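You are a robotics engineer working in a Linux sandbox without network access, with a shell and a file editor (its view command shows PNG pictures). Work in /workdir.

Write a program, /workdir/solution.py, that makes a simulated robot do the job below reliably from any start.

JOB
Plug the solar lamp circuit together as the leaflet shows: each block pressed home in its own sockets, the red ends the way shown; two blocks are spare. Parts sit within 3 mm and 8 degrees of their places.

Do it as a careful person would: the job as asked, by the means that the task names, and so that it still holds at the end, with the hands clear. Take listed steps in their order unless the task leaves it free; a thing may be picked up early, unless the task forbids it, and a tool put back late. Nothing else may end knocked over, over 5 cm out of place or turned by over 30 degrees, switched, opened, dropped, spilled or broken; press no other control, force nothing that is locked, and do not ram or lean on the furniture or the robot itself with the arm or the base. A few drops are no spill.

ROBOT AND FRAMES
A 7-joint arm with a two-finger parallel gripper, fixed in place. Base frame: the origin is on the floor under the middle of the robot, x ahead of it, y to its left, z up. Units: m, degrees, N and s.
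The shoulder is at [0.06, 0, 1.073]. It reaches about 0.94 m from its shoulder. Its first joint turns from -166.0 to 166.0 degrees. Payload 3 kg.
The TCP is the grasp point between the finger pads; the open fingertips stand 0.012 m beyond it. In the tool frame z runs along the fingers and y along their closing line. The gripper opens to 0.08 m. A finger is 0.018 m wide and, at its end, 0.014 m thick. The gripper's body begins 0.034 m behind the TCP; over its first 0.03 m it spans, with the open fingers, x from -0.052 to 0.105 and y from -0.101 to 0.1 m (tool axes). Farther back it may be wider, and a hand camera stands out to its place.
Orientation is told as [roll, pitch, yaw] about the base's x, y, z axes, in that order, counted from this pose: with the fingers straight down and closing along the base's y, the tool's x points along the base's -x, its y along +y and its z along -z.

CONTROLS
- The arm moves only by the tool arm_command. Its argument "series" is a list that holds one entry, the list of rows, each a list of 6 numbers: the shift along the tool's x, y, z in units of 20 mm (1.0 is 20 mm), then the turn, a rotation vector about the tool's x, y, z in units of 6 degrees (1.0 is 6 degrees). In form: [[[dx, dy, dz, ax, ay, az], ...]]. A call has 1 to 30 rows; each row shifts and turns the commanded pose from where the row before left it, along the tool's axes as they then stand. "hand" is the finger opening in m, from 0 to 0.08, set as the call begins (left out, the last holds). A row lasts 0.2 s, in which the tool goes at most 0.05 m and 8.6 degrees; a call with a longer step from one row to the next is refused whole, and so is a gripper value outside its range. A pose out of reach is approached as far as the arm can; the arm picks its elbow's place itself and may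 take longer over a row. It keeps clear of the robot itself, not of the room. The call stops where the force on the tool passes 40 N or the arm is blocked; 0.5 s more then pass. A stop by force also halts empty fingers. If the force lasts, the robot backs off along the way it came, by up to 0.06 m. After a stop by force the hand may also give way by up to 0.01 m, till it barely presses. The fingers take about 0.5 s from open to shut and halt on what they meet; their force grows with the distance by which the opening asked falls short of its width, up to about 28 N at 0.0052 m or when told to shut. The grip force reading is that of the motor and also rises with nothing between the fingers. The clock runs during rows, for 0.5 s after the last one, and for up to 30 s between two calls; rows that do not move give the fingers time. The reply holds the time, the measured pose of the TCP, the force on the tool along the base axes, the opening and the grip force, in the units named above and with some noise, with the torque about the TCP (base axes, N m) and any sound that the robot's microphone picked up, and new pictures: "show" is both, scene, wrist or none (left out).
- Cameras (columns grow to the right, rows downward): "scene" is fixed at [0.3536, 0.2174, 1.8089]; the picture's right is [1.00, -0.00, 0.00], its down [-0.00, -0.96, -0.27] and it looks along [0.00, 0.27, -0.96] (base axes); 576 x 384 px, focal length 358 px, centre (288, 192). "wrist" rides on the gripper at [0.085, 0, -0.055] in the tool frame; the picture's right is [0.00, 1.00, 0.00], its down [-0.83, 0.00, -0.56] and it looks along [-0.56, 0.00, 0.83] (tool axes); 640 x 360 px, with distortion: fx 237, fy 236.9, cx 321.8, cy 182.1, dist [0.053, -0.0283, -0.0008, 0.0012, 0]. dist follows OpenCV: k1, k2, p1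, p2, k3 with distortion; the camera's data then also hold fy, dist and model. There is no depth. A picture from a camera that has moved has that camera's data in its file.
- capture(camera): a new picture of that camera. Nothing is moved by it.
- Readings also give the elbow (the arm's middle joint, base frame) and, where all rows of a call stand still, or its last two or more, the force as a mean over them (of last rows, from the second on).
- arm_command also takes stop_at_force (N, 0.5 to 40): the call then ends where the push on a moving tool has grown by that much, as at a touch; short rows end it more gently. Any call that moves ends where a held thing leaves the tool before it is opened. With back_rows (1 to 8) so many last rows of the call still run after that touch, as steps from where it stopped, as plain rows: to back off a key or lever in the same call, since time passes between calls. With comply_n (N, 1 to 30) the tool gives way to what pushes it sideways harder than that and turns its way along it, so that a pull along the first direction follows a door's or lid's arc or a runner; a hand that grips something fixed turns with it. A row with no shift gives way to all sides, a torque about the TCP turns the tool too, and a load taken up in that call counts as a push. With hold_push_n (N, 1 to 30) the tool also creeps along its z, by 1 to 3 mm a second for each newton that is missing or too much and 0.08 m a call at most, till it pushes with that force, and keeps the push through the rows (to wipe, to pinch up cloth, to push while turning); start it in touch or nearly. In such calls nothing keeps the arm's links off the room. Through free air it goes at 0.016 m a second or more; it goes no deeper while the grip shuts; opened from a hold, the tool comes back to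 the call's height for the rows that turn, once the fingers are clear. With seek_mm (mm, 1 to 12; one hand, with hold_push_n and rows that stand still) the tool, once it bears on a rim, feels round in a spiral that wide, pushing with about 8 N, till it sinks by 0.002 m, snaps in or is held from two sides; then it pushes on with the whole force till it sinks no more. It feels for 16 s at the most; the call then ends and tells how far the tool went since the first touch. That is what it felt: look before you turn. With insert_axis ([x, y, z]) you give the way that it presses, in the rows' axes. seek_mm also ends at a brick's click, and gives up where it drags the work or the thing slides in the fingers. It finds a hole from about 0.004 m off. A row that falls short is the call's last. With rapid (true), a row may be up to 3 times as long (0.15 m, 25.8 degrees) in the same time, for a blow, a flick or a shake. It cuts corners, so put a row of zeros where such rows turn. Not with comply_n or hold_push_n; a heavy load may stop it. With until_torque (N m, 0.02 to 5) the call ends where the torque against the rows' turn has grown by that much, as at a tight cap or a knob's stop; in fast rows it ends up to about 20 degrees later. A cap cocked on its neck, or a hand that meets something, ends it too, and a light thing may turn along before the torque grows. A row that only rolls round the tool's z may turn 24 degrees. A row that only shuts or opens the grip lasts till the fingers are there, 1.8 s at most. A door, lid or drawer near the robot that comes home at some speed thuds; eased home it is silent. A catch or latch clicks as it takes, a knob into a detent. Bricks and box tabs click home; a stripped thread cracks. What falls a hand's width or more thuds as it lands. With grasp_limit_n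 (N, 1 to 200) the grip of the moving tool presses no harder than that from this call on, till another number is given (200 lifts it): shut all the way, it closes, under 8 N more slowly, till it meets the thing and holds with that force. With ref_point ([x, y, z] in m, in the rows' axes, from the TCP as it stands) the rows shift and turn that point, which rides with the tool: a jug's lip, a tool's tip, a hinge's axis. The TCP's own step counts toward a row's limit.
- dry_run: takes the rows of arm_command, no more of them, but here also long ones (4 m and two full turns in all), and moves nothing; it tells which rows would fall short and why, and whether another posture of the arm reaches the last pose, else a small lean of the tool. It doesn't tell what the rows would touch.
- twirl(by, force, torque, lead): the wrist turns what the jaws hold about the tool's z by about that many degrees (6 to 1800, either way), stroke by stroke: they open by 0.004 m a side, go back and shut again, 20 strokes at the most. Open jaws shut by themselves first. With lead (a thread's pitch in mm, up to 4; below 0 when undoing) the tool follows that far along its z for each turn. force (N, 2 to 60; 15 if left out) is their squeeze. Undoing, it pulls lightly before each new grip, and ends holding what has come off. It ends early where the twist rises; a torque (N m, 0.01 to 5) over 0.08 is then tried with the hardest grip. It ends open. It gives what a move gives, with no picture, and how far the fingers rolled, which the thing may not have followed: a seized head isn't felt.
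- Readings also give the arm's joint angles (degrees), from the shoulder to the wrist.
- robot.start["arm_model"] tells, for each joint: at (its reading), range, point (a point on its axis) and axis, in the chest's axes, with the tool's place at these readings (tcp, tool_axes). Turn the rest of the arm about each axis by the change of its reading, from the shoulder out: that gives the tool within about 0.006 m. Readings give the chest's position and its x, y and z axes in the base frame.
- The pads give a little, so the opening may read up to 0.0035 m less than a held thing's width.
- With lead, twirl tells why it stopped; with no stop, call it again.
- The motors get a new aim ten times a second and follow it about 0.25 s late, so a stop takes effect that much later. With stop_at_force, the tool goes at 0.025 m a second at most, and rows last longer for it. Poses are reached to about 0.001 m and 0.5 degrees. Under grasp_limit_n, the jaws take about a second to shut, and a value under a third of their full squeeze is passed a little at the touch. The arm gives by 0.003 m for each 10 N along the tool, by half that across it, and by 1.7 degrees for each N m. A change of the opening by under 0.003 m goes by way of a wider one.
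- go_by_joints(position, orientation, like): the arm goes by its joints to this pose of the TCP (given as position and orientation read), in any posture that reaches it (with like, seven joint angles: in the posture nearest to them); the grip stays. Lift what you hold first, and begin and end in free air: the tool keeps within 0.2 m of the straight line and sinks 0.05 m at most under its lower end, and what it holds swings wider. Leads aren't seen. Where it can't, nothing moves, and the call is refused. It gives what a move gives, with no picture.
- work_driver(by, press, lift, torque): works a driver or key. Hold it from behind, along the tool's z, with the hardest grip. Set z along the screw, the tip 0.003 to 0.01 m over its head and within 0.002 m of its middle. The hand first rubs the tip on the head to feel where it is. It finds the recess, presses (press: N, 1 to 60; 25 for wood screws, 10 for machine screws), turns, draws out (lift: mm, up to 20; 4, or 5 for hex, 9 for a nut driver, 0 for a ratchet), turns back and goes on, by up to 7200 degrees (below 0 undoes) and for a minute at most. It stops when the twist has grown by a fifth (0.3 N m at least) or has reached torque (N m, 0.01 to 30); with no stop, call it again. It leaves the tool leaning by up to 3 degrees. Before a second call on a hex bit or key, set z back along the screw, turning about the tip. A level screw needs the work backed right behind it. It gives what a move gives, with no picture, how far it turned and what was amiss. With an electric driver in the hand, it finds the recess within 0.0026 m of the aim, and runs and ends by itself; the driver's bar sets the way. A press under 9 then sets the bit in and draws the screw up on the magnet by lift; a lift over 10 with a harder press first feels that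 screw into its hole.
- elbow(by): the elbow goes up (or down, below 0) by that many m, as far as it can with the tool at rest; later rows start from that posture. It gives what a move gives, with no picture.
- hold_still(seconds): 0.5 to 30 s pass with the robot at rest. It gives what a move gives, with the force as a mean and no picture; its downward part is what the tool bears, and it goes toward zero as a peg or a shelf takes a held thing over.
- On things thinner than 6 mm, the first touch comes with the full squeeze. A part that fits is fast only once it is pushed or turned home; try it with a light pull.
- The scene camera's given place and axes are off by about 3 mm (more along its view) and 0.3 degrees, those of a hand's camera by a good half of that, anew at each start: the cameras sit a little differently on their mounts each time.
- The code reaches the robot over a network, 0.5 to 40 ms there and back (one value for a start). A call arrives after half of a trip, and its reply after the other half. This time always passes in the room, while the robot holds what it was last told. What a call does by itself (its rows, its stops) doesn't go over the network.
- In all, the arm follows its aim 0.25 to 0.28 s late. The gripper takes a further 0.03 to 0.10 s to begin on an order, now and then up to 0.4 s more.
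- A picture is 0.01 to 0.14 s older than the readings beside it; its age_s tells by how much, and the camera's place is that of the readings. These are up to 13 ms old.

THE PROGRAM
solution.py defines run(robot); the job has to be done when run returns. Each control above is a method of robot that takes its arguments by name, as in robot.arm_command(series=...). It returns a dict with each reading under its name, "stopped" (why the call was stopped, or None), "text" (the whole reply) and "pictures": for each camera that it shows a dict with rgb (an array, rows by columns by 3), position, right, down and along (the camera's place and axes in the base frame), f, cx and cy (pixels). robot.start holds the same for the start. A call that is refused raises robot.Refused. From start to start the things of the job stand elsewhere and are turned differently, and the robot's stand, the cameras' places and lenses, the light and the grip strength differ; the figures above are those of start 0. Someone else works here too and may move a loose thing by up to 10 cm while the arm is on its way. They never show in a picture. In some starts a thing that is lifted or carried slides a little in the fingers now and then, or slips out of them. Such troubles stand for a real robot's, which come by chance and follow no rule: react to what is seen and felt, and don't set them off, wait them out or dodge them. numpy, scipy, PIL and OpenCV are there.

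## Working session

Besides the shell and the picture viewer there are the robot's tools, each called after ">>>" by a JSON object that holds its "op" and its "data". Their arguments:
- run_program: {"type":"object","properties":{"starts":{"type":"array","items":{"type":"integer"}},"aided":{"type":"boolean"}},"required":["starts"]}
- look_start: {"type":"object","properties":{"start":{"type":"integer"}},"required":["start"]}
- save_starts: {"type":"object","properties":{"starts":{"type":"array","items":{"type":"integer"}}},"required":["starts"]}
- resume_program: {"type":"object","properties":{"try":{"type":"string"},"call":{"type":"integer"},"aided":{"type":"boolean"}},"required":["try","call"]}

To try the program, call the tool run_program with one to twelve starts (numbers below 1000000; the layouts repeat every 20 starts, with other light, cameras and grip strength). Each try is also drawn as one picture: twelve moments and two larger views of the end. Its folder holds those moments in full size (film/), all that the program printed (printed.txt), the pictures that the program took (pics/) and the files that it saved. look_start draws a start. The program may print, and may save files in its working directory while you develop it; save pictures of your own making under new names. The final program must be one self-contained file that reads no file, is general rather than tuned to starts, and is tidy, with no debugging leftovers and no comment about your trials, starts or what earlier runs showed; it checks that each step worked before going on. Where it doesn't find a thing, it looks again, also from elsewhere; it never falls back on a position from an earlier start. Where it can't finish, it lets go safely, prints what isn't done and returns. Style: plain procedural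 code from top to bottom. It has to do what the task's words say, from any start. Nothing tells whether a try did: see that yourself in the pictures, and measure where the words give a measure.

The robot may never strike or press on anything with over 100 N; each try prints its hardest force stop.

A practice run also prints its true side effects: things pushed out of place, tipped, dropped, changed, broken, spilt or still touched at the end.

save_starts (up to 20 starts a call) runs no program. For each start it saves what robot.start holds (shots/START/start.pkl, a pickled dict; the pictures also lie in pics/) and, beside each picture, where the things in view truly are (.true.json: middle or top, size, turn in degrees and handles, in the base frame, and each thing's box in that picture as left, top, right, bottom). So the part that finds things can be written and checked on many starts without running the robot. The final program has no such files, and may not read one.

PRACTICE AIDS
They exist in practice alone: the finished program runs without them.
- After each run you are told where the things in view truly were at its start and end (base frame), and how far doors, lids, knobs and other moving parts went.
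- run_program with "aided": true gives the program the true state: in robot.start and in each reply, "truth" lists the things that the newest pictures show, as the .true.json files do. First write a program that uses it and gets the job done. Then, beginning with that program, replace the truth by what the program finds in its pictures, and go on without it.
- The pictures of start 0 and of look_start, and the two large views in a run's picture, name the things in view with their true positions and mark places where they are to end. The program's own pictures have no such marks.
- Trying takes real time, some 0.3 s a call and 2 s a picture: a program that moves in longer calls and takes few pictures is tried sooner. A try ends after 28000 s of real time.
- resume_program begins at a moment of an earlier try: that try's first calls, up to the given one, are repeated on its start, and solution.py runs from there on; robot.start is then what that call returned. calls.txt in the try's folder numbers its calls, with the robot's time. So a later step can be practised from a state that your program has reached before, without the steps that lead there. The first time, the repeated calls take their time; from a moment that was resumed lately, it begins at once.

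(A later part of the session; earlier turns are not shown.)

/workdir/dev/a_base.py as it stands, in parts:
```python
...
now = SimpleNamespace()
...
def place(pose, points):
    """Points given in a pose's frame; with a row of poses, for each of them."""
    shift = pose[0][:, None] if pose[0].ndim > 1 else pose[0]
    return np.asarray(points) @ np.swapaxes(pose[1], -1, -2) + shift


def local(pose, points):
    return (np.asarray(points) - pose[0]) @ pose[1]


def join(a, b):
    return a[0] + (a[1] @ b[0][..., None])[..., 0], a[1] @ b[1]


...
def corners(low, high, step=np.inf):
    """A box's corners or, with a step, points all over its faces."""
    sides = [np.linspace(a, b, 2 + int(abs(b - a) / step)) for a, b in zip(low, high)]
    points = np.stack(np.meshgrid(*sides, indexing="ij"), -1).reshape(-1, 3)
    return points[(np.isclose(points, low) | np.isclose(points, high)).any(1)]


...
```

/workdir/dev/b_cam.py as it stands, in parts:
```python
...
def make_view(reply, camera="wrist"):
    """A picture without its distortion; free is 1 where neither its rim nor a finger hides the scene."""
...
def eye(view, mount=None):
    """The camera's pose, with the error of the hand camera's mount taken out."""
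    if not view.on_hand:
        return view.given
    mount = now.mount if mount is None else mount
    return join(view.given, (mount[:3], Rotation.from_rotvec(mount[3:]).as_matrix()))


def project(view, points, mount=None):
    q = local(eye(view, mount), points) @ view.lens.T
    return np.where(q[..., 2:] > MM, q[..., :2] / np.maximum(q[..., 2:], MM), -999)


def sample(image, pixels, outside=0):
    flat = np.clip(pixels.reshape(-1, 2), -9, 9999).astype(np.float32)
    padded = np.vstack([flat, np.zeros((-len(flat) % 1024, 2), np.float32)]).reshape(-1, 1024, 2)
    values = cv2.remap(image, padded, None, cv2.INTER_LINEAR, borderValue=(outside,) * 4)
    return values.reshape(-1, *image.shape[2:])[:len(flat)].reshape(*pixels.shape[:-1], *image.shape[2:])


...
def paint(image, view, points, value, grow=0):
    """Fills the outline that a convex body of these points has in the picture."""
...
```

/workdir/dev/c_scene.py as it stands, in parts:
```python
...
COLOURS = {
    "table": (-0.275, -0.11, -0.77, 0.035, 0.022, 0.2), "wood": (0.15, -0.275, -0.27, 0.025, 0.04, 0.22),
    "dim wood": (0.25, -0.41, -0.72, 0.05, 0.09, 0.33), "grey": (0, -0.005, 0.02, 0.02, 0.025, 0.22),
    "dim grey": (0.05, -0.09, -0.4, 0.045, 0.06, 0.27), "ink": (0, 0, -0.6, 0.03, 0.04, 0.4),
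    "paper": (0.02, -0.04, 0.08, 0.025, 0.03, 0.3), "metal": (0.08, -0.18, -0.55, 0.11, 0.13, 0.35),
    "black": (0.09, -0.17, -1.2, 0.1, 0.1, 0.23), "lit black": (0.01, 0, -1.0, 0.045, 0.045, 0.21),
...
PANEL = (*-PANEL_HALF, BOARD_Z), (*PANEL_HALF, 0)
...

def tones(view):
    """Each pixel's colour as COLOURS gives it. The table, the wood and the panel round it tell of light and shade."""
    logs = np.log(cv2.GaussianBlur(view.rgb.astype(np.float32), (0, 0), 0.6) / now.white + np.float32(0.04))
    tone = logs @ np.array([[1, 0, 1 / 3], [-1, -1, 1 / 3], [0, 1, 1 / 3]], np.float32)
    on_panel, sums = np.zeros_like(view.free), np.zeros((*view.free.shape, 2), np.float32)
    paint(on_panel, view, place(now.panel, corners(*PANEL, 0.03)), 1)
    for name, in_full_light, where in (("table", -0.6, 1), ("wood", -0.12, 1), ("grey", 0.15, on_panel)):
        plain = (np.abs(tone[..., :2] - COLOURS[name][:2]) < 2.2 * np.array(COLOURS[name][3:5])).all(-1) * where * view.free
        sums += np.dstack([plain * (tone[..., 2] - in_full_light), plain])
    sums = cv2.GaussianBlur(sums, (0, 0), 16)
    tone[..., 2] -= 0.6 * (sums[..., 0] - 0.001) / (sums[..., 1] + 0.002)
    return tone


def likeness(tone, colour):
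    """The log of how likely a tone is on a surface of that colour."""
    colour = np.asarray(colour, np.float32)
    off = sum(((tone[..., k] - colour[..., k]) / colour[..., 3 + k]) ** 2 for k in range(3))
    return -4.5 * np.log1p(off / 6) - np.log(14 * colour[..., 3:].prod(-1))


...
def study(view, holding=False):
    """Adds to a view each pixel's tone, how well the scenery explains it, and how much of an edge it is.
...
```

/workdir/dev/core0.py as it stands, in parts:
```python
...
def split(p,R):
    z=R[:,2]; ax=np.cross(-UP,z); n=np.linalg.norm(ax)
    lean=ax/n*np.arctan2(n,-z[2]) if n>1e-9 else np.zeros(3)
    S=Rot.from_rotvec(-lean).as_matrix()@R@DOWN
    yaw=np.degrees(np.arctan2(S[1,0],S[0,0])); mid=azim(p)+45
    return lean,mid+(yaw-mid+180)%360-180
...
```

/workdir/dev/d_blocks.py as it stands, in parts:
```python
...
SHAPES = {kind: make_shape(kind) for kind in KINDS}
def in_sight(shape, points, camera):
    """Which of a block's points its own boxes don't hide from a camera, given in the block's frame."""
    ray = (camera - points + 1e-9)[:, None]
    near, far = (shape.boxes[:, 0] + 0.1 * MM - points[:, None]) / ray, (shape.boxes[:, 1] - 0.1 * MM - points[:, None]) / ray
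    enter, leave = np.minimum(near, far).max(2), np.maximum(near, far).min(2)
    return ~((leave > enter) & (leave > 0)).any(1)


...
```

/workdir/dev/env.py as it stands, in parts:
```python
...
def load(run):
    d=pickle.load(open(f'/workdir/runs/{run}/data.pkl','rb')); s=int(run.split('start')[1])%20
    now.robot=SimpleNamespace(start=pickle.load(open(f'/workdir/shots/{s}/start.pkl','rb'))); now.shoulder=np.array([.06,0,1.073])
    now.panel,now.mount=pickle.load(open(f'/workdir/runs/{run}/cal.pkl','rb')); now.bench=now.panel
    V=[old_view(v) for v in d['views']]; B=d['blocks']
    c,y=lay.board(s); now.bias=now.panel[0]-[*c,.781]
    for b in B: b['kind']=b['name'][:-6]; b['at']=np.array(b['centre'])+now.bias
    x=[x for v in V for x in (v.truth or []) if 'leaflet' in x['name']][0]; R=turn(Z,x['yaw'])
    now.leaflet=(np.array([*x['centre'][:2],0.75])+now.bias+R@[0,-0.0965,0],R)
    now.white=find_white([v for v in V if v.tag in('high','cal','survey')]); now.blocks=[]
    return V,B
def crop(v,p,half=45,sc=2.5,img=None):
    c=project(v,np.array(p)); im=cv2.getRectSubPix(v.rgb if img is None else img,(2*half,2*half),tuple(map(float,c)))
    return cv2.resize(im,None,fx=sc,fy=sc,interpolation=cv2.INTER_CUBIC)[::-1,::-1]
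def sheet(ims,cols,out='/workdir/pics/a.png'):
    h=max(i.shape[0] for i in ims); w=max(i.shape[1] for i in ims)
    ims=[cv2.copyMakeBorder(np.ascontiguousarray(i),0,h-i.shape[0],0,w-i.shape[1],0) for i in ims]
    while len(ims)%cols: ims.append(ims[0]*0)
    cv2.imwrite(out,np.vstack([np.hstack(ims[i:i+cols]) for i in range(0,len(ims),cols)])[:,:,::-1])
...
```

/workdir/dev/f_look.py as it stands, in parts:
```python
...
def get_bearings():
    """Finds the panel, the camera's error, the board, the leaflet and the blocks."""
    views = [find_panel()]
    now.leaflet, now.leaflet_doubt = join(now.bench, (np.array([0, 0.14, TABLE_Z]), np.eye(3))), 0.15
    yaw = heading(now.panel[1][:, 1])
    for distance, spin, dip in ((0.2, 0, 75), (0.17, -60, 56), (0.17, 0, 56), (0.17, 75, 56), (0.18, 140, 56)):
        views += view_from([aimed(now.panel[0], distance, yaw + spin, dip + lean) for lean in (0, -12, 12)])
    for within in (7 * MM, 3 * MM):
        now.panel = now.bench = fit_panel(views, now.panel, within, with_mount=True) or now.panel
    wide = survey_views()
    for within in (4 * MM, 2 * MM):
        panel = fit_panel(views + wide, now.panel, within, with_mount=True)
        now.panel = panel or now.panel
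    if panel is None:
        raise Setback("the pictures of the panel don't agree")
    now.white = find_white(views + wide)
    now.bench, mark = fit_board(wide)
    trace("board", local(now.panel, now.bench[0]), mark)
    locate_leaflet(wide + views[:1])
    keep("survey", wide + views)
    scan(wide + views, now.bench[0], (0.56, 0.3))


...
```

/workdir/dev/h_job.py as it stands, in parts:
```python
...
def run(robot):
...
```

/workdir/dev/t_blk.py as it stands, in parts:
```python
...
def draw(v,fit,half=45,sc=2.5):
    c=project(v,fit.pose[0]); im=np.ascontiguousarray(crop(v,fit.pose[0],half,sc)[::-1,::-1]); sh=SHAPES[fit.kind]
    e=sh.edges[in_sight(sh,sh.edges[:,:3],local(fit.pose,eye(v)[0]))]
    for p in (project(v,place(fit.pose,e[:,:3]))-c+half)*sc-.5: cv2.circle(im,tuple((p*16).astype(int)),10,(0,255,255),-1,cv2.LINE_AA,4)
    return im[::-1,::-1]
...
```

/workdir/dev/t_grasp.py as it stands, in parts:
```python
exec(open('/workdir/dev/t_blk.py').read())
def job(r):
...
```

```bash
cd /workdir/runs/010_start0; ls; grep -v sighted log.txt | cut -c1-220 | head -90
```

```text
calls.txt
film
film.png
kept.pkl
log.txt
pics
printed.txt
solution.py
[2 4s] panel 37 0.051 [ 2.8  4.5  0.1 -4.1  0.  -0.   0.  -2.1  1.3  0.6]
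[14 25s] panel 202 0.104 [-2.  -0.5  0.7  2.5  1.2 -0.8 -2.9 -2.9  2.   0.5]
[14 25s] panel 205 0.1 [-0.   0.  -0.1  0.   1.2 -0.8 -2.9 -2.8  2.   0.5]
[31 50s] panel 357 0.11 [ 0.  -0.  -0.4  0.1  1.5 -0.6 -3.  -2.2  0.6  0.6]
[31 50s] panel 365 0.11 [-0.  -0.  -0.  -0.   1.5 -0.6 -3.  -2.2  0.6  0.6]
[31 50s] board [-0. -0.  0.] 0.905
[31 50s] leaflet [-0.058  0.179 -0.031] 0.922
[38 92s] inspected link 2.5 [-0.174 -0.155  0.003] [-0. -0.  1.] -1.2
[40 98s] hover link 2.7 1649 [ 0.154 -0.058  0.   ]
[44 105s] grip link (1, -1, 0, np.int64(0)) 0.014 0.014 28.2 [-0.394  0.123 -0.007]
[46 108s] held link 2.2 3415 [0.319 0.461 0.429] 0.132 far 0.01 [0.312 0.523 0.417] 0.133
[46 108s] deliver link True [-0.06  -0.06   0.011] [0. 0. 1.] 0.15
[48 111s] panel 20 0.064 [ 0.017 -0.027 -0.258 -0.095]
[48 111s] held link 1.9 3324 [-0.666  0.869  0.885] 1.0 far 0.03 [1.5 1.2 0. ] -47.2
[51 117s] panel 14 0.09 [-0.242  0.205  0.445  0.035]
[51 117s] held link -0.17 3255 [-1.9  0.3  1.1] -3.7 far 1.4 [ 1.4  0.4 -0.1] -45.1
[51 117s] SETBACK the link block has slid in the fingers
[53 120s] held link 2.5 3254 [ 1.5 -0.5  0.1] 1.6 far -0.2 [ 4.3  0.  -3.1] -5.4
[53 120s] deliver link False [ 0.09  -0.13   0.003] [0. 0. 1.] 42.3
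[55 123s] held link 2.4 3306 [ 1.1  0.2 -0.9] -0.738 far 0.04 [ 2.7  0.5 -2.4] -4.7
[58 129s] held link 2.4 3252 [-0.291  0.035  0.19 ] -0.504 far 0.11 [-1.5  0.2 -2.2] -22.7
[61 133s] left over [-0.8 -0.4  1. ] 0.348
[62 135s] stopped stopped in row 5: the force on the tool changed by as much as was asked; the commanded pose now lies on the row's line, as far along as the tool got [0.4, 0.7, -0.1]
[62 135s] set down [ 0.4 -0.1  1.1] 0.298
[63 136s] load -0.17 [0.14, -0.16, -0.25]
[74 153s] inspected link 2.5 [ 0.072 -0.131 -0.007] [-1.  0. -0.] -170.4
[76 164s] hover link 2.8 1507 [ 0.452 -0.183  0.   ]
[81 173s] grip link (1, 1, 0, np.int64(0)) 0.014 0.014 27.8 [ 0.227  0.323 -0.407]
[83 176s] held link 1.9 3917 [-0.4  1.2  0.6] -3.0 far 0.0 [-0.5  1.3  0.6] -3.2
[83 176s] deliver link False [ 0.09  -0.12  -0.007] [-1.  0.  0.] 3.0
[85 178s] held link 2.4 3923 [-0.968 -0.378 -0.655] 3.0 far 0.0 [-1.1 -0.4 -0.5] 3.1
[88 185s] held link 2.5 3978 [ 0.645  0.022 -0.436] -0.131 far 0.03 [ 0.704  0.08  -0.438] -0.319
[90 189s] stopped stopped in row 5: the force on the tool changed by as much as was asked; the commanded pose now lies on the row's line, as far along as the tool got [0.1, 0.6, 1.0]
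[90 189s] set down [-0.875 -0.449  0.065] 0.38
[91 190s] load 0.34 [0.24, -0.18, 0.2]
[100 210s] inspected link 2.5 [-0.305 -0.135  0.003] [-0.  0.  1.] 134.7
[102 218s] hover link 2.6 1641 [ 0.277 -0.426  0.   ]
[105 224s] left over [ 0.467 -0.395 -0.007] 0.108
[108 228s] left over [ 0.4 -0.4 -1. ] 0.402
[109 229s] grip link (1, 1, 0, np.int64(0)) 0.014 0.014 28.2 [ 0.4 -0.4 -1. ]
[111 232s] held link 2.4 3397 [-0.5  1.2  0.9] 0.177 far 0.08 [-1.6  1.5  1.5] -0.987
[111 232s] deliver link True [-0.06  -0.06   0.011] [0. 0. 1.] 0.178
[113 235s] panel 20 0.059 [ 0.4 -0.2  1.5 -0.1]
[113 235s] held link 2.2 3310 [-1.4  0.5  0.6] -0.859 far -0.06 [ 4.   0.6 -0.9] -47.6
[116 242s] panel 15 0.086 [-0.2  0.1 -2.5  0. ]
[116 242s] held link -0.55 3260 [-1.1  0.1  0.7] -2.2 far -0.17 [-6.8 -0.1  2.5] -53.0
[116 242s] SETBACK the link block has slid in the fingers
[118 245s] held link 2.1 3303 [-0.114 -0.236  0.121] 0.251 far -0.37 [ 4.7 -0.4 -0.4] -45.9
[118 245s] deliver link False [ 0.19  -0.13   0.003] [0. 0. 1.] 0.431
[120 250s] held link 1.8 3303 [ 0.003  0.043 -0.018] 0.32 far 0.01 [ 0.225  0.037 -0.308] 1.4
[124 257s] held link 2.4 3324 [-0.199 -0.215 -0.291] -1.8 far 0.01 [-0.739 -0.322  0.056] -2.8
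[127 262s] left over [-0.413  0.094  0.523] 0.2
[128 264s] stopped stopped in row 7: the force on the tool changed by as much as was asked; the commanded pose now lies on the row's line, as far along as the tool got [0.7, -0.2, 0.1]
[128 264s] set down [ 0.5 -1.  -0.9] 0.2
[129 266s] load -0.17 [0.06, -0.21, -0.19]
[138 283s] inspected link 1.8 [ 0.194 -0.1   -0.015] [-0.  1. -0.] 134.8
[141 291s] hover link 2.9 1918 [-0.224  0.135  0.   ]
[146 299s] left over [-0.059  0.319 -0.307] 0.455
[147 300s] grip link (0, 1, 0, np.int64(5)) 0.029 0.03 28.1 [-0.059  0.319 -0.307]
[149 303s] held link 2.7 4304 [-0.1  0.2  1.6] 3.9 far 0.01 [-4.   0.4  4.5] 0.166
[149 303s] deliver link False [ 0.19  -0.13  -0.015] [0. 1. 0.] 1.1
[151 305s] held link 2.6 4232 [-0.938  0.369  0.466] 0.407 far 0.06 [-3.4  0.4  2.2] -3.2
[154 312s] held link 2.7 4244 [-0.364  0.105  0.359] -1.8 far 0.07 [-2.   0.1  1.5] -5.6
[157 316s] left over [-0.191  0.273  0.139] 0.103
[158 318s] stopped stopped in row 7: the force on the tool changed by as much as was asked; the commanded pose now lies on the row's line, as far along as the tool got [-0.6, 0.3, -0.4]
[158 318s] set down [-0.891 -0.527 -0.561] 0.103
[159 320s] load 0.49 [0.05, 0.11, 0.32]
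[168 337s] inspected link 2.2 [0.356 0.046 0.003] [0. 0. 1.] -167.4
[171 349s] hover link 2.8 1616 [-0.063  0.378  0.   ]
[176 357s] grip link (1, -1, 0, np.int64(0)) 0.013 0.014 27.5 [ 0.041 -0.495 -0.307]
[178 360s] held link 2.6 3331 [-0.256 -0.059  0.696] -0.768 far 0.02 [-0.343  0.023  0.784] -0.83
[178 360s] deliver link True [-0.06  -0.06   0.011] [0. 0. 1.] 0.774
[180 364s] stopped stopped in row 15: the held thing left the tool; the commanded pose is now the measured one [-0.4, 0.8, -1.0]
[180 364s] SETBACK the arm was stopped on its way
[194 392s] inspected link 2.6 [ 0.19  -0.132 -0.015] [0. 1. 0.] 141.4
[198 406s] hover link 2.4 2720 [0.106 0.755 0.   ]
[203 415s] grip link (0, -1, -12, np.int64(-30)) 0.029 0.03 28.3 [-0.068  0.107  0.293]
[205 418s] held link 1.9 2757 [-0.923 -0.099  0.314] 5.6 far -0.02 [-2.1 -0.1  2.9] 12.6
[205 418s] deliver link False [ 0.19  -0.14   0.003] [0. 0. 1.] 54.4
[208 426s] held link 2.7 2698 [0.356 0.395 0.875] 0.613 far -0.05 [0.8 1.  2.1] 7.2
[211 432s] held link 2.7 2706 [0.316 0.099 0.191] 0.019 far 0.01 [0.238 0.313 0.577] 1.4
[214 436s] left over [-0.266 -0.488 -0.417] 0.192
[215 438s] stopped stopped in row 4: the force on the tool changed by as much as was asked; the commanded pose now lies on the row's line, as far along as the tool got [0.8, 0.1, 0.6]
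[215 438s] set down [-0.3 -0.6  1.8] 0.192
[216 439s] load 0.47 [0.18, -0.07, 0.23]
[225 456s] inspected link 2.8 [ 0.189 -0.166 -0.015] [-0.  1.  0.] -49.4
[227 462s] hover link 2.9 2687 [-1.1 -1.2  0. ]
[231 470s] left over [-0.419 -0.178  0.693] 0.312
[232 471s] grip link (0, -1, 0, np.int64(-30)) 0.029 0.03 27.7 [-0.419 -0.178  0.693]
[234 474s] held link 2.5 2636 [ 0.757 -0.097  0.647] 6.6 far -0.05 [1.4 1.  0.7] 8.9
```

```bash
cd /workdir; cat > dev/kept.py <<'E'
exec(open('/workdir/dev/t_blk.py').read())
def kept(run):
    K=pickle.load(open(f'/workdir/runs/{run}/kept.pkl','rb')); s=int(run.split('start')[1].split('_')[0])%20
    now.robot=SimpleNamespace(start=pickle.load(open(f'/workdir/shots/{s}/start.pkl','rb')))
    return K
def restore(e):
    tag,n,raws,state,a=e; vars(now).update(pickle.loads(state)); V=[]
    for r in raws:
        r={**r,'pictures':{k:{**p,'rgb':cv2.imdecode(p['rgb'],1)} for k,p in r['pictures'].items()}}; now.reply=r; V.append(make_view(r))
    return V,pickle.loads(a)
def label(im,t):
    im=np.ascontiguousarray(im); cv2.putText(im,str(t),(3,12),0,.42,(255,255,0),1,cv2.LINE_AA); return im
def fitted(kind,pose): return SimpleNamespace(kind=kind,pose=pose)
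E
cat > /tmp/a.py <<'E'
exec(open('/workdir/dev/kept.py').read())
K=kept('010_start0'); ims=[]
for e in K:
    if e[0]=='held' and e[1] in (46,48,51,113,116,124):
        (v,),(kind,before,pose,far)=restore(e); w=study(v,True); c=place(v.tool,before[0])
        ims+=[label(crop(v,c,55,2.8),e[1]),draw(v,fitted(kind,join(v.tool,pose)),55,2.8)]
        g=lambda a:np.dstack([np.clip(a,0,255).astype(np.uint8)]*3)
        ims+=[crop(v,c,55,2.8,g((w.tone[...,2]+2)*100)),crop(v,c,55,2.8,g((w.tone[...,3]+5)*20))]
sheet(ims[:16],4)
E
python3 /tmp/a.py
```

```text
(no output)
```

View /workdir/pics/a.png

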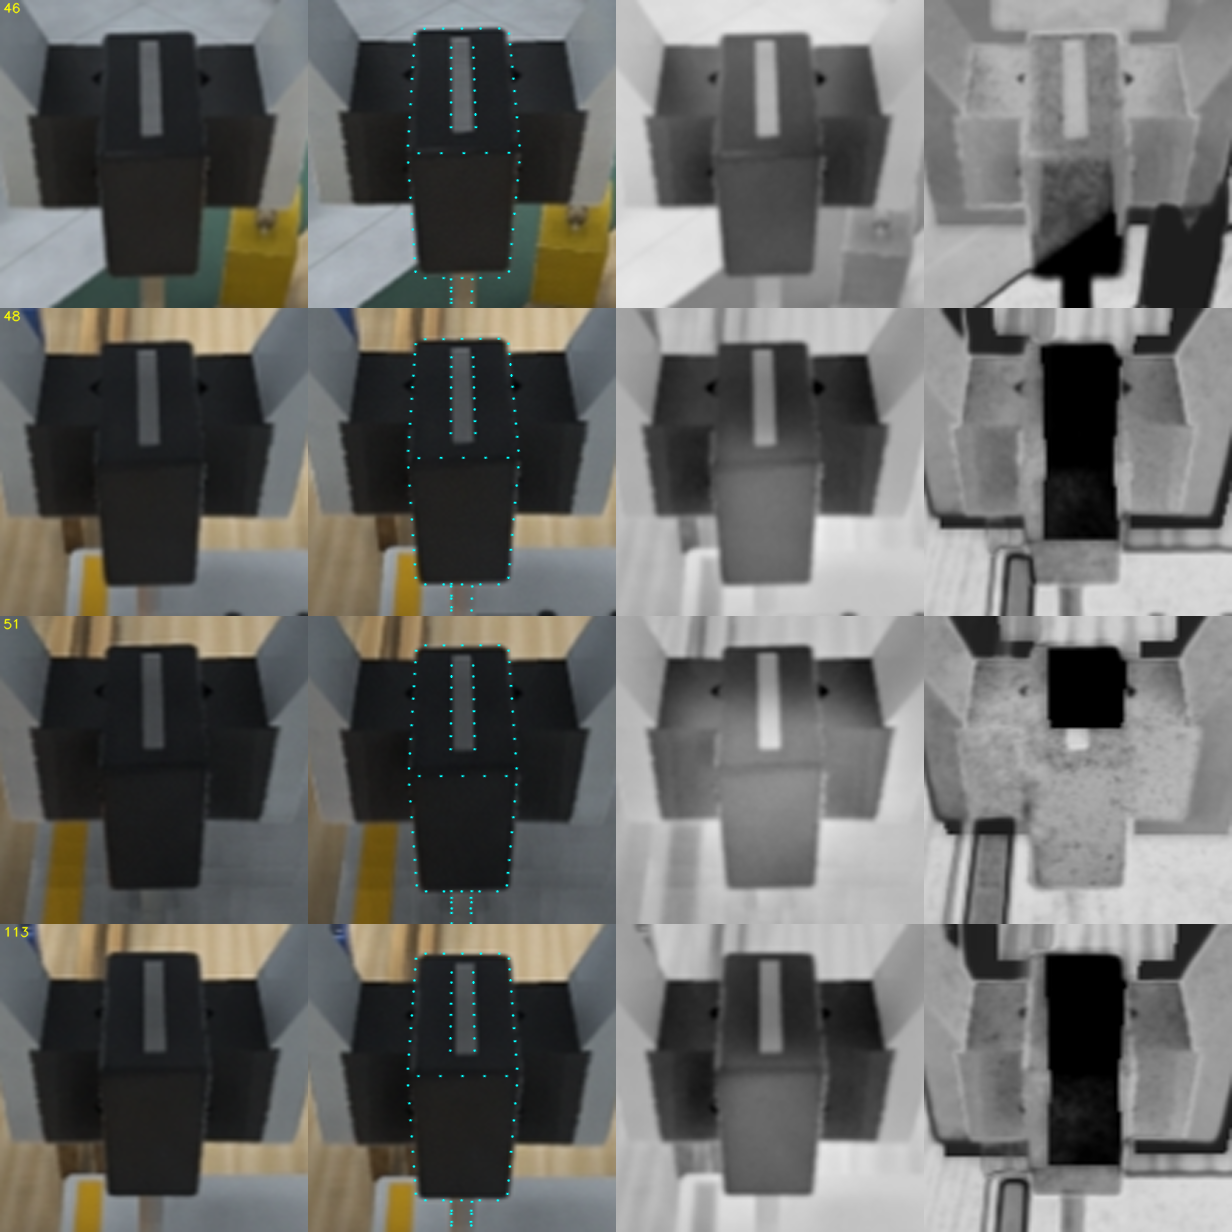

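```bash
cd /workdir; sed -n '122,132p' runs/010_start0/calls.txt | cut -c1-200; cat > solution.py <<'E'
import numpy as np, cv2
def run(robot):
    ims=[]
    def go(rows,**k):
        r=robot.arm_command(series=[rows],show='wrist',**k)
        print(r['position'],r['orientation'],r['contact_force'],r.get('mean force'),r['gripper_width'],r['stopped'],r.get('heard'))
        ims.append(cv2.resize(r['pictures']['wrist']['rgb'][80:260,232:412],None,fx=1.7,fy=1.7,interpolation=cv2.INTER_CUBIC)[::-1,::-1]); return r
    z=[0]*6
    go([z]*3)
    go([[0,0,.06,0,0,0]]*12,stop_at_force=3)
    go([z]*3)
    go([z]*1,hand=0.022)
    go([z]*5)
    go([z]*10)
    go([[0,0,-.5,0,0,0]]*2)
    go([[0,0,-.5,0,0,0]]*2)
    cv2.imwrite('exp.png',np.vstack([np.hstack(ims[:4]),np.hstack(ims[4:])])[:,:,::-1])
E
```

```text
122 252.5 s arm_command
123 254.0 s arm_command
124 257.4 s arm_command
125 259.6 s arm_command
126 260.8 s arm_command
127 261.9 s arm_command
128 264.0 s arm_command
129 265.5 s arm_command
130 267.1 s arm_command
131 268.6 s arm_command
132 269.9 s dry_run
```

>>> {"op": "resume_program", "data": {"try": "010_start0", "call": 124}}

```text
start 0: the program ran to its end; ended at 269 s after 8 calls; force stops 0; side effects: none; picture: runs/011_start0/film.png
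truly, at the start (base frame, m): solar block middle [0.153, 0.699, 0.778], turned -132.0 degrees; diode block middle [0.305, 0.544, 0.78], turned -146.0 degrees; capacitor block middle [0.288, 0.798, 0.784], turned 75.0 degrees; fuse block middle [0.566, 0.272, 0.78], turned -149.0 degrees; resistor block middle [0.12, 0.66, 0.78], turned 169.0 degrees; lamp block middle [0.508, 0.319, 0.783], turned -119.0 degrees; link block middle [0.17, 0.629, 0.777], turned 0.0 degrees; link block middle [0.687, 0.395, 0.777], turned -165.0 degrees; link block middle [0.092, 0.735, 0.777], turned 134.0 degrees; link block middle [0.713, 0.44, 0.777], turned -67.0 degrees; link block middle [0.307, 0.746, 0.779], turned -68.0 degrees; link block middle [0.716, 0.496, 0.768], turned -180.0 degrees; spare resistor block middle [0.59, 0.315, 0.782], turned -45.0 degrees
truly, at the end (base frame, m): solar block middle [0.153, 0.699, 0.778], turned -132.0 degrees; diode block middle [0.305, 0.544, 0.78], turned -146.0 degrees; capacitor block middle [0.288, 0.798, 0.784], turned 75.0 degrees; fuse block middle [0.566, 0.272, 0.78], turned -149.0 degrees; resistor block middle [0.12, 0.66, 0.78], turned 169.0 degrees; lamp block middle [0.508, 0.319, 0.783], turned -119.0 degrees; link block middle [0.389, 0.466, 0.774], turned -5.0 degrees; link block middle [0.687, 0.395, 0.777], turned -165.0 degrees; link block middle [0.463, 0.402, 0.766], turned 135.0 degrees; link block middle [0.713, 0.44, 0.777], turned -67.0 degrees; link block middle [0.307, 0.746, 0.779], turned -68.0 degrees; link block middle [0.716, 0.496, 0.768], turned -180.0 degrees; spare resistor block middle [0.59, 0.315, 0.782], turned -45.0 degrees; circuit work board middle [0.385, 0.598, 0.762], turned -45.0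 degrees; socket panel middle [0.403, 0.615, 0.77], turned -45.0 degrees
[0.4484, 0.388, 0.7973] [-0.1, 0.2, 135.6] [0.4, -0.5, 0.8] [0.09, 0.15, -0.16] 0.0134 None None
[0.4494, 0.388, 0.7885] [-0.1, 0.2, 136.0] [0.3, -0.9, 0.8] None 0.0134 stopped in row 11: the force on the tool changed by as much as was asked; the commanded pose now lies on the row's line, as far along as the tool got None
[0.4493, 0.3881, 0.7886] [-0.1, 0.2, 136.0] [0.0, 0.4, 0.3] [0.07, -0.04, -0.11] 0.0134 None None
[0.4494, 0.3881, 0.7886] [-0.1, 0.2, 136.0] [0.5, 0.8, -0.6] [-0.24, -0.27, 0.24] 0.0215 None None
[0.4494, 0.3881, 0.7886] [-0.1, 0.2, 136.0] [0.2, 0.0, 0.2] [0.11, 0.19, 0.21] 0.0215 None None
[0.4494, 0.3881, 0.7886] [-0.1, 0.2, 136.0] [-0.1, -0.3, 0.5] [-0.05, 0.01, 0.09] 0.0215 None None
[0.449, 0.3873, 0.8083] [-0.2, 0.2, 136.1] [0.4, 0.3, 0.4] None 0.0215 None None
[0.4487, 0.3875, 0.8278] [-0.1, 0.2, 136.1] [1.2, -0.1, -0.7] None 0.0215 None None
```

View /workdir/runs/011_start0/exp.png

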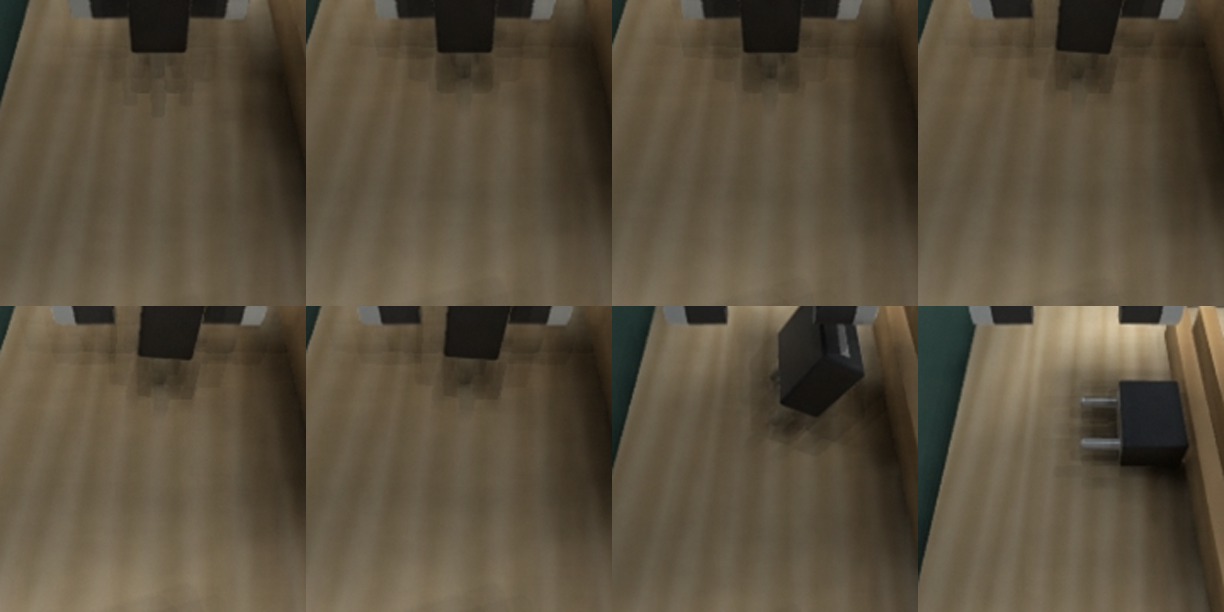

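```bash
cd /workdir/dev; python3 - <<'E'
s=open('c_scene.py').read()
a=s.index('def tones'); b=s.index('def likeness')
s=s[:a]+'''def plain_tones(view):
    logs = np.log(cv2.GaussianBlur(view.rgb.astype(np.float32), (0, 0), 0.6) / now.white + np.float32(0.04))
    return logs @ np.array([[1, 0, 1 / 3], [-1, -1, 1 / 3], [0, 1, 1 / 3]], np.float32)


def tones(view):
    """Each pixel's colour as COLOURS gives it. The table, the wood and the panel round it tell of light and shade."""
    tone = plain_tones(view)
    on_panel, sums = np.zeros_like(view.free), np.zeros((*view.free.shape, 2), np.float32)
    paint(on_panel, view, place(now.panel, corners(*PANEL, 0.03)), 1)
    for name, in_full_light, where in (("table", -0.6, 1), ("wood", -0.12, 1), ("grey", 0.15, on_panel)):
        light = tone[..., 2] - in_full_light
        plain = (np.abs(tone[..., :2] - COLOURS[name][:2]) < 2.2 * np.array(COLOURS[name][3:5])).all(-1) * where * view.free
        sums += np.dstack([light, np.ones_like(light)]) * (plain * (light > -1.3))[..., None]
    sums = cv2.GaussianBlur(sums, (0, 0), 16)
    tone[..., 2] -= 0.6 * (sums[..., 0] - 0.001) / (sums[..., 1] + 0.002)
    return tone


'''+s[b:]
open('c_scene.py','w').write(s)
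E
cd /workdir; cat > /tmp/a.py <<'E'
exec(open('/workdir/dev/kept.py').read())
K=kept('010_start0'); ims=[]
for e in K:
    if e[0]=='held':
        (v,),(kind,before,pose,far)=restore(e); t=plain_tones(v); T=join(v.tool,pose); sh=SHAPES[kind]
        src=local(T,eye(v)[0]); F=sh.faces[in_sight(sh,sh.faces[:,:3],src)]; F=F[F[:,3:6]@src/np.linalg.norm(src)>.25]
        x=sample(t,project(v,place(T,F[:,:3]))); o=f'{e[1]} lean {np.degrees(np.arccos(-v.tool[1][2,2])):.0f} z{(v.tool[0][2]-now.panel[0][2])*1000:.0f}'
        for n in('black','stripe','metal'):
            for up in(0,1):
                k=(np.abs(F[:,7:13]-COLOURS[n]).max(1)<1e-4)&((F[:,3:6]@T[1][2]>.7)==up)
                if k.sum()>4: o+=f' {n}{"|^"[up]} {np.median(x[k],0).round(2)}'
        if len(ims)%2==0: print(o)
        ims.append(0)
E
python3 /tmp/a.py
```

```text
46 lean 0 z76 black| [ 0.07 -0.07 -1.45] black^ [-0.02  0.03 -1.48] stripe^ [ 0.01 -0.   -0.55] metal| [ 0.09 -0.2  -0.61]
51 lean 1 z37 black| [ 0.02 -0.   -1.7 ] black^ [-0.02  0.04 -1.69] stripe^ [ 0.   -0.   -0.89] metal| [ 0.01 -0.04 -0.77]
55 lean 42 z73 black^ [ 0.04 -0.02 -1.42] stripe^ [ 0.02  0.02 -1.42]
83 lean 0 z62 black| [ 0.07 -0.09 -1.85] black^ [-0.02  0.03 -1.46] metal| [ 0.08 -0.14 -0.98] metal^ [-0.01 -0.01 -1.08]
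88 lean 1 z3 black| [ 0.09 -0.13 -1.91] black^ [-0.02  0.02 -1.47] metal| [ 0.09 -0.13 -0.73] metal^ [ 0.02 -0.05 -1.07]
113 lean 0 z75 black| [ 0.04 -0.05 -1.54] black^ [-0.01  0.04 -1.57] stripe^ [-0.   -0.   -0.81] metal| [ 0.08 -0.09 -0.55]
118 lean 1 z75 black| [ 0.04 -0.04 -1.52] black^ [-0.01  0.04 -1.56] stripe^ [-0.   -0.   -0.79] metal| [ 0.07 -0.08 -0.5 ]
124 lean 0 z16 black| [ 0.1  -0.14 -1.74] black^ [-0.01  0.04 -1.53] stripe^ [ 0.   -0.01 -0.74] metal| [ 0.14 -0.26 -0.9 ]
151 lean 1 z62 black| [ 0.01  0.   -2.18] black^ [-0.01  0.02 -1.5 ] metal| [ 0.03 -0.06 -0.66] metal^ [-0.01 -0.01 -1.12]
178 lean 0 z75 black| [ 0.11 -0.14 -1.67] black^ [-0.02  0.03 -1.44] stripe^ [-0.   -0.   -0.72] metal| [ 0.04 -0.22 -0.83]
208 lean 55 z76 black^ [-0.    0.02 -1.71] stripe^ [ 0.01 -0.01 -0.52]
234 lean 30 z65 black| [-0.02  0.02 -1.84] stripe| [ 0.   -0.02 -0.6 ]
238 lean 54 z17 black^ [-0.    0.02 -1.73] stripe^ [ 0.   -0.01 -0.54]
262 lean 53 z76 black^ [ 0.01  0.02 -0.71] stripe^ [ 0.02 -0.01  0.18]
291 lean 30 z65 black| [-0.01  0.01 -1.87] stripe| [ 0.   -0.02 -0.64]
298 lean 52 z19 black^ [ 0.    0.01 -1.63] stripe^ [ 0.01 -0.01 -0.59]
341 lean 16 z77 black| [ 0.07 -0.08 -1.51] black^ [-0.02  0.04 -1.87] stripe^ [ 0.   -0.01 -0.9 ]
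347 lean 19 z77 black^ [-0.01  0.04 -1.78] stripe^ [ 0.01 -0.   -1.05]
351 lean 21 z41 black| [ 0.05 -0.04 -1.5 ] black^ [-0.02  0.03 -1.84] stripe^ [ 0.01 -0.01 -0.86]
355 lean 21 z79 black| [ 0.08 -0.1  -1.43] black^ [-0.02  0.04 -1.84] stripe^ [ 0.01 -0.01 -0.84]
360 lean 21 z78 black^ [-0.01  0.03 -1.75] stripe^ [ 0.   -0.01 -0.94]
364 lean 20 z41 black| [ 0.05 -0.05 -1.54] black^ [-0.02  0.04 -1.9 ] stripe^ [ 0.01 -0.01 -0.87]
368 lean 28 z79 black| [ 0.09 -0.09 -1.47] black^ [-0.01  0.04 -1.96] stripe^ [ 0.01 -0.01 -0.97]
372 lean 21 z80 black| [ 0.08 -0.1  -1.56] black^ [-0.02  0.04 -1.97] stripe^ [ 0.   -0.01 -0.94]
377 lean 20 z77 black^ [-0.01  0.03 -1.78] stripe^ [ 0.01 -0.01 -0.95]
382 lean 20 z41 black| [ 0.05 -0.05 -1.45] black^ [-0.02  0.04 -1.8 ] stripe^ [ 0.   -0.01 -0.81]
386 lean 21 z80 black| [ 0.06 -0.11 -1.68] black^ [-0.01  0.03 -1.93] stripe^ [ 0.   -0.02 -0.87]
```

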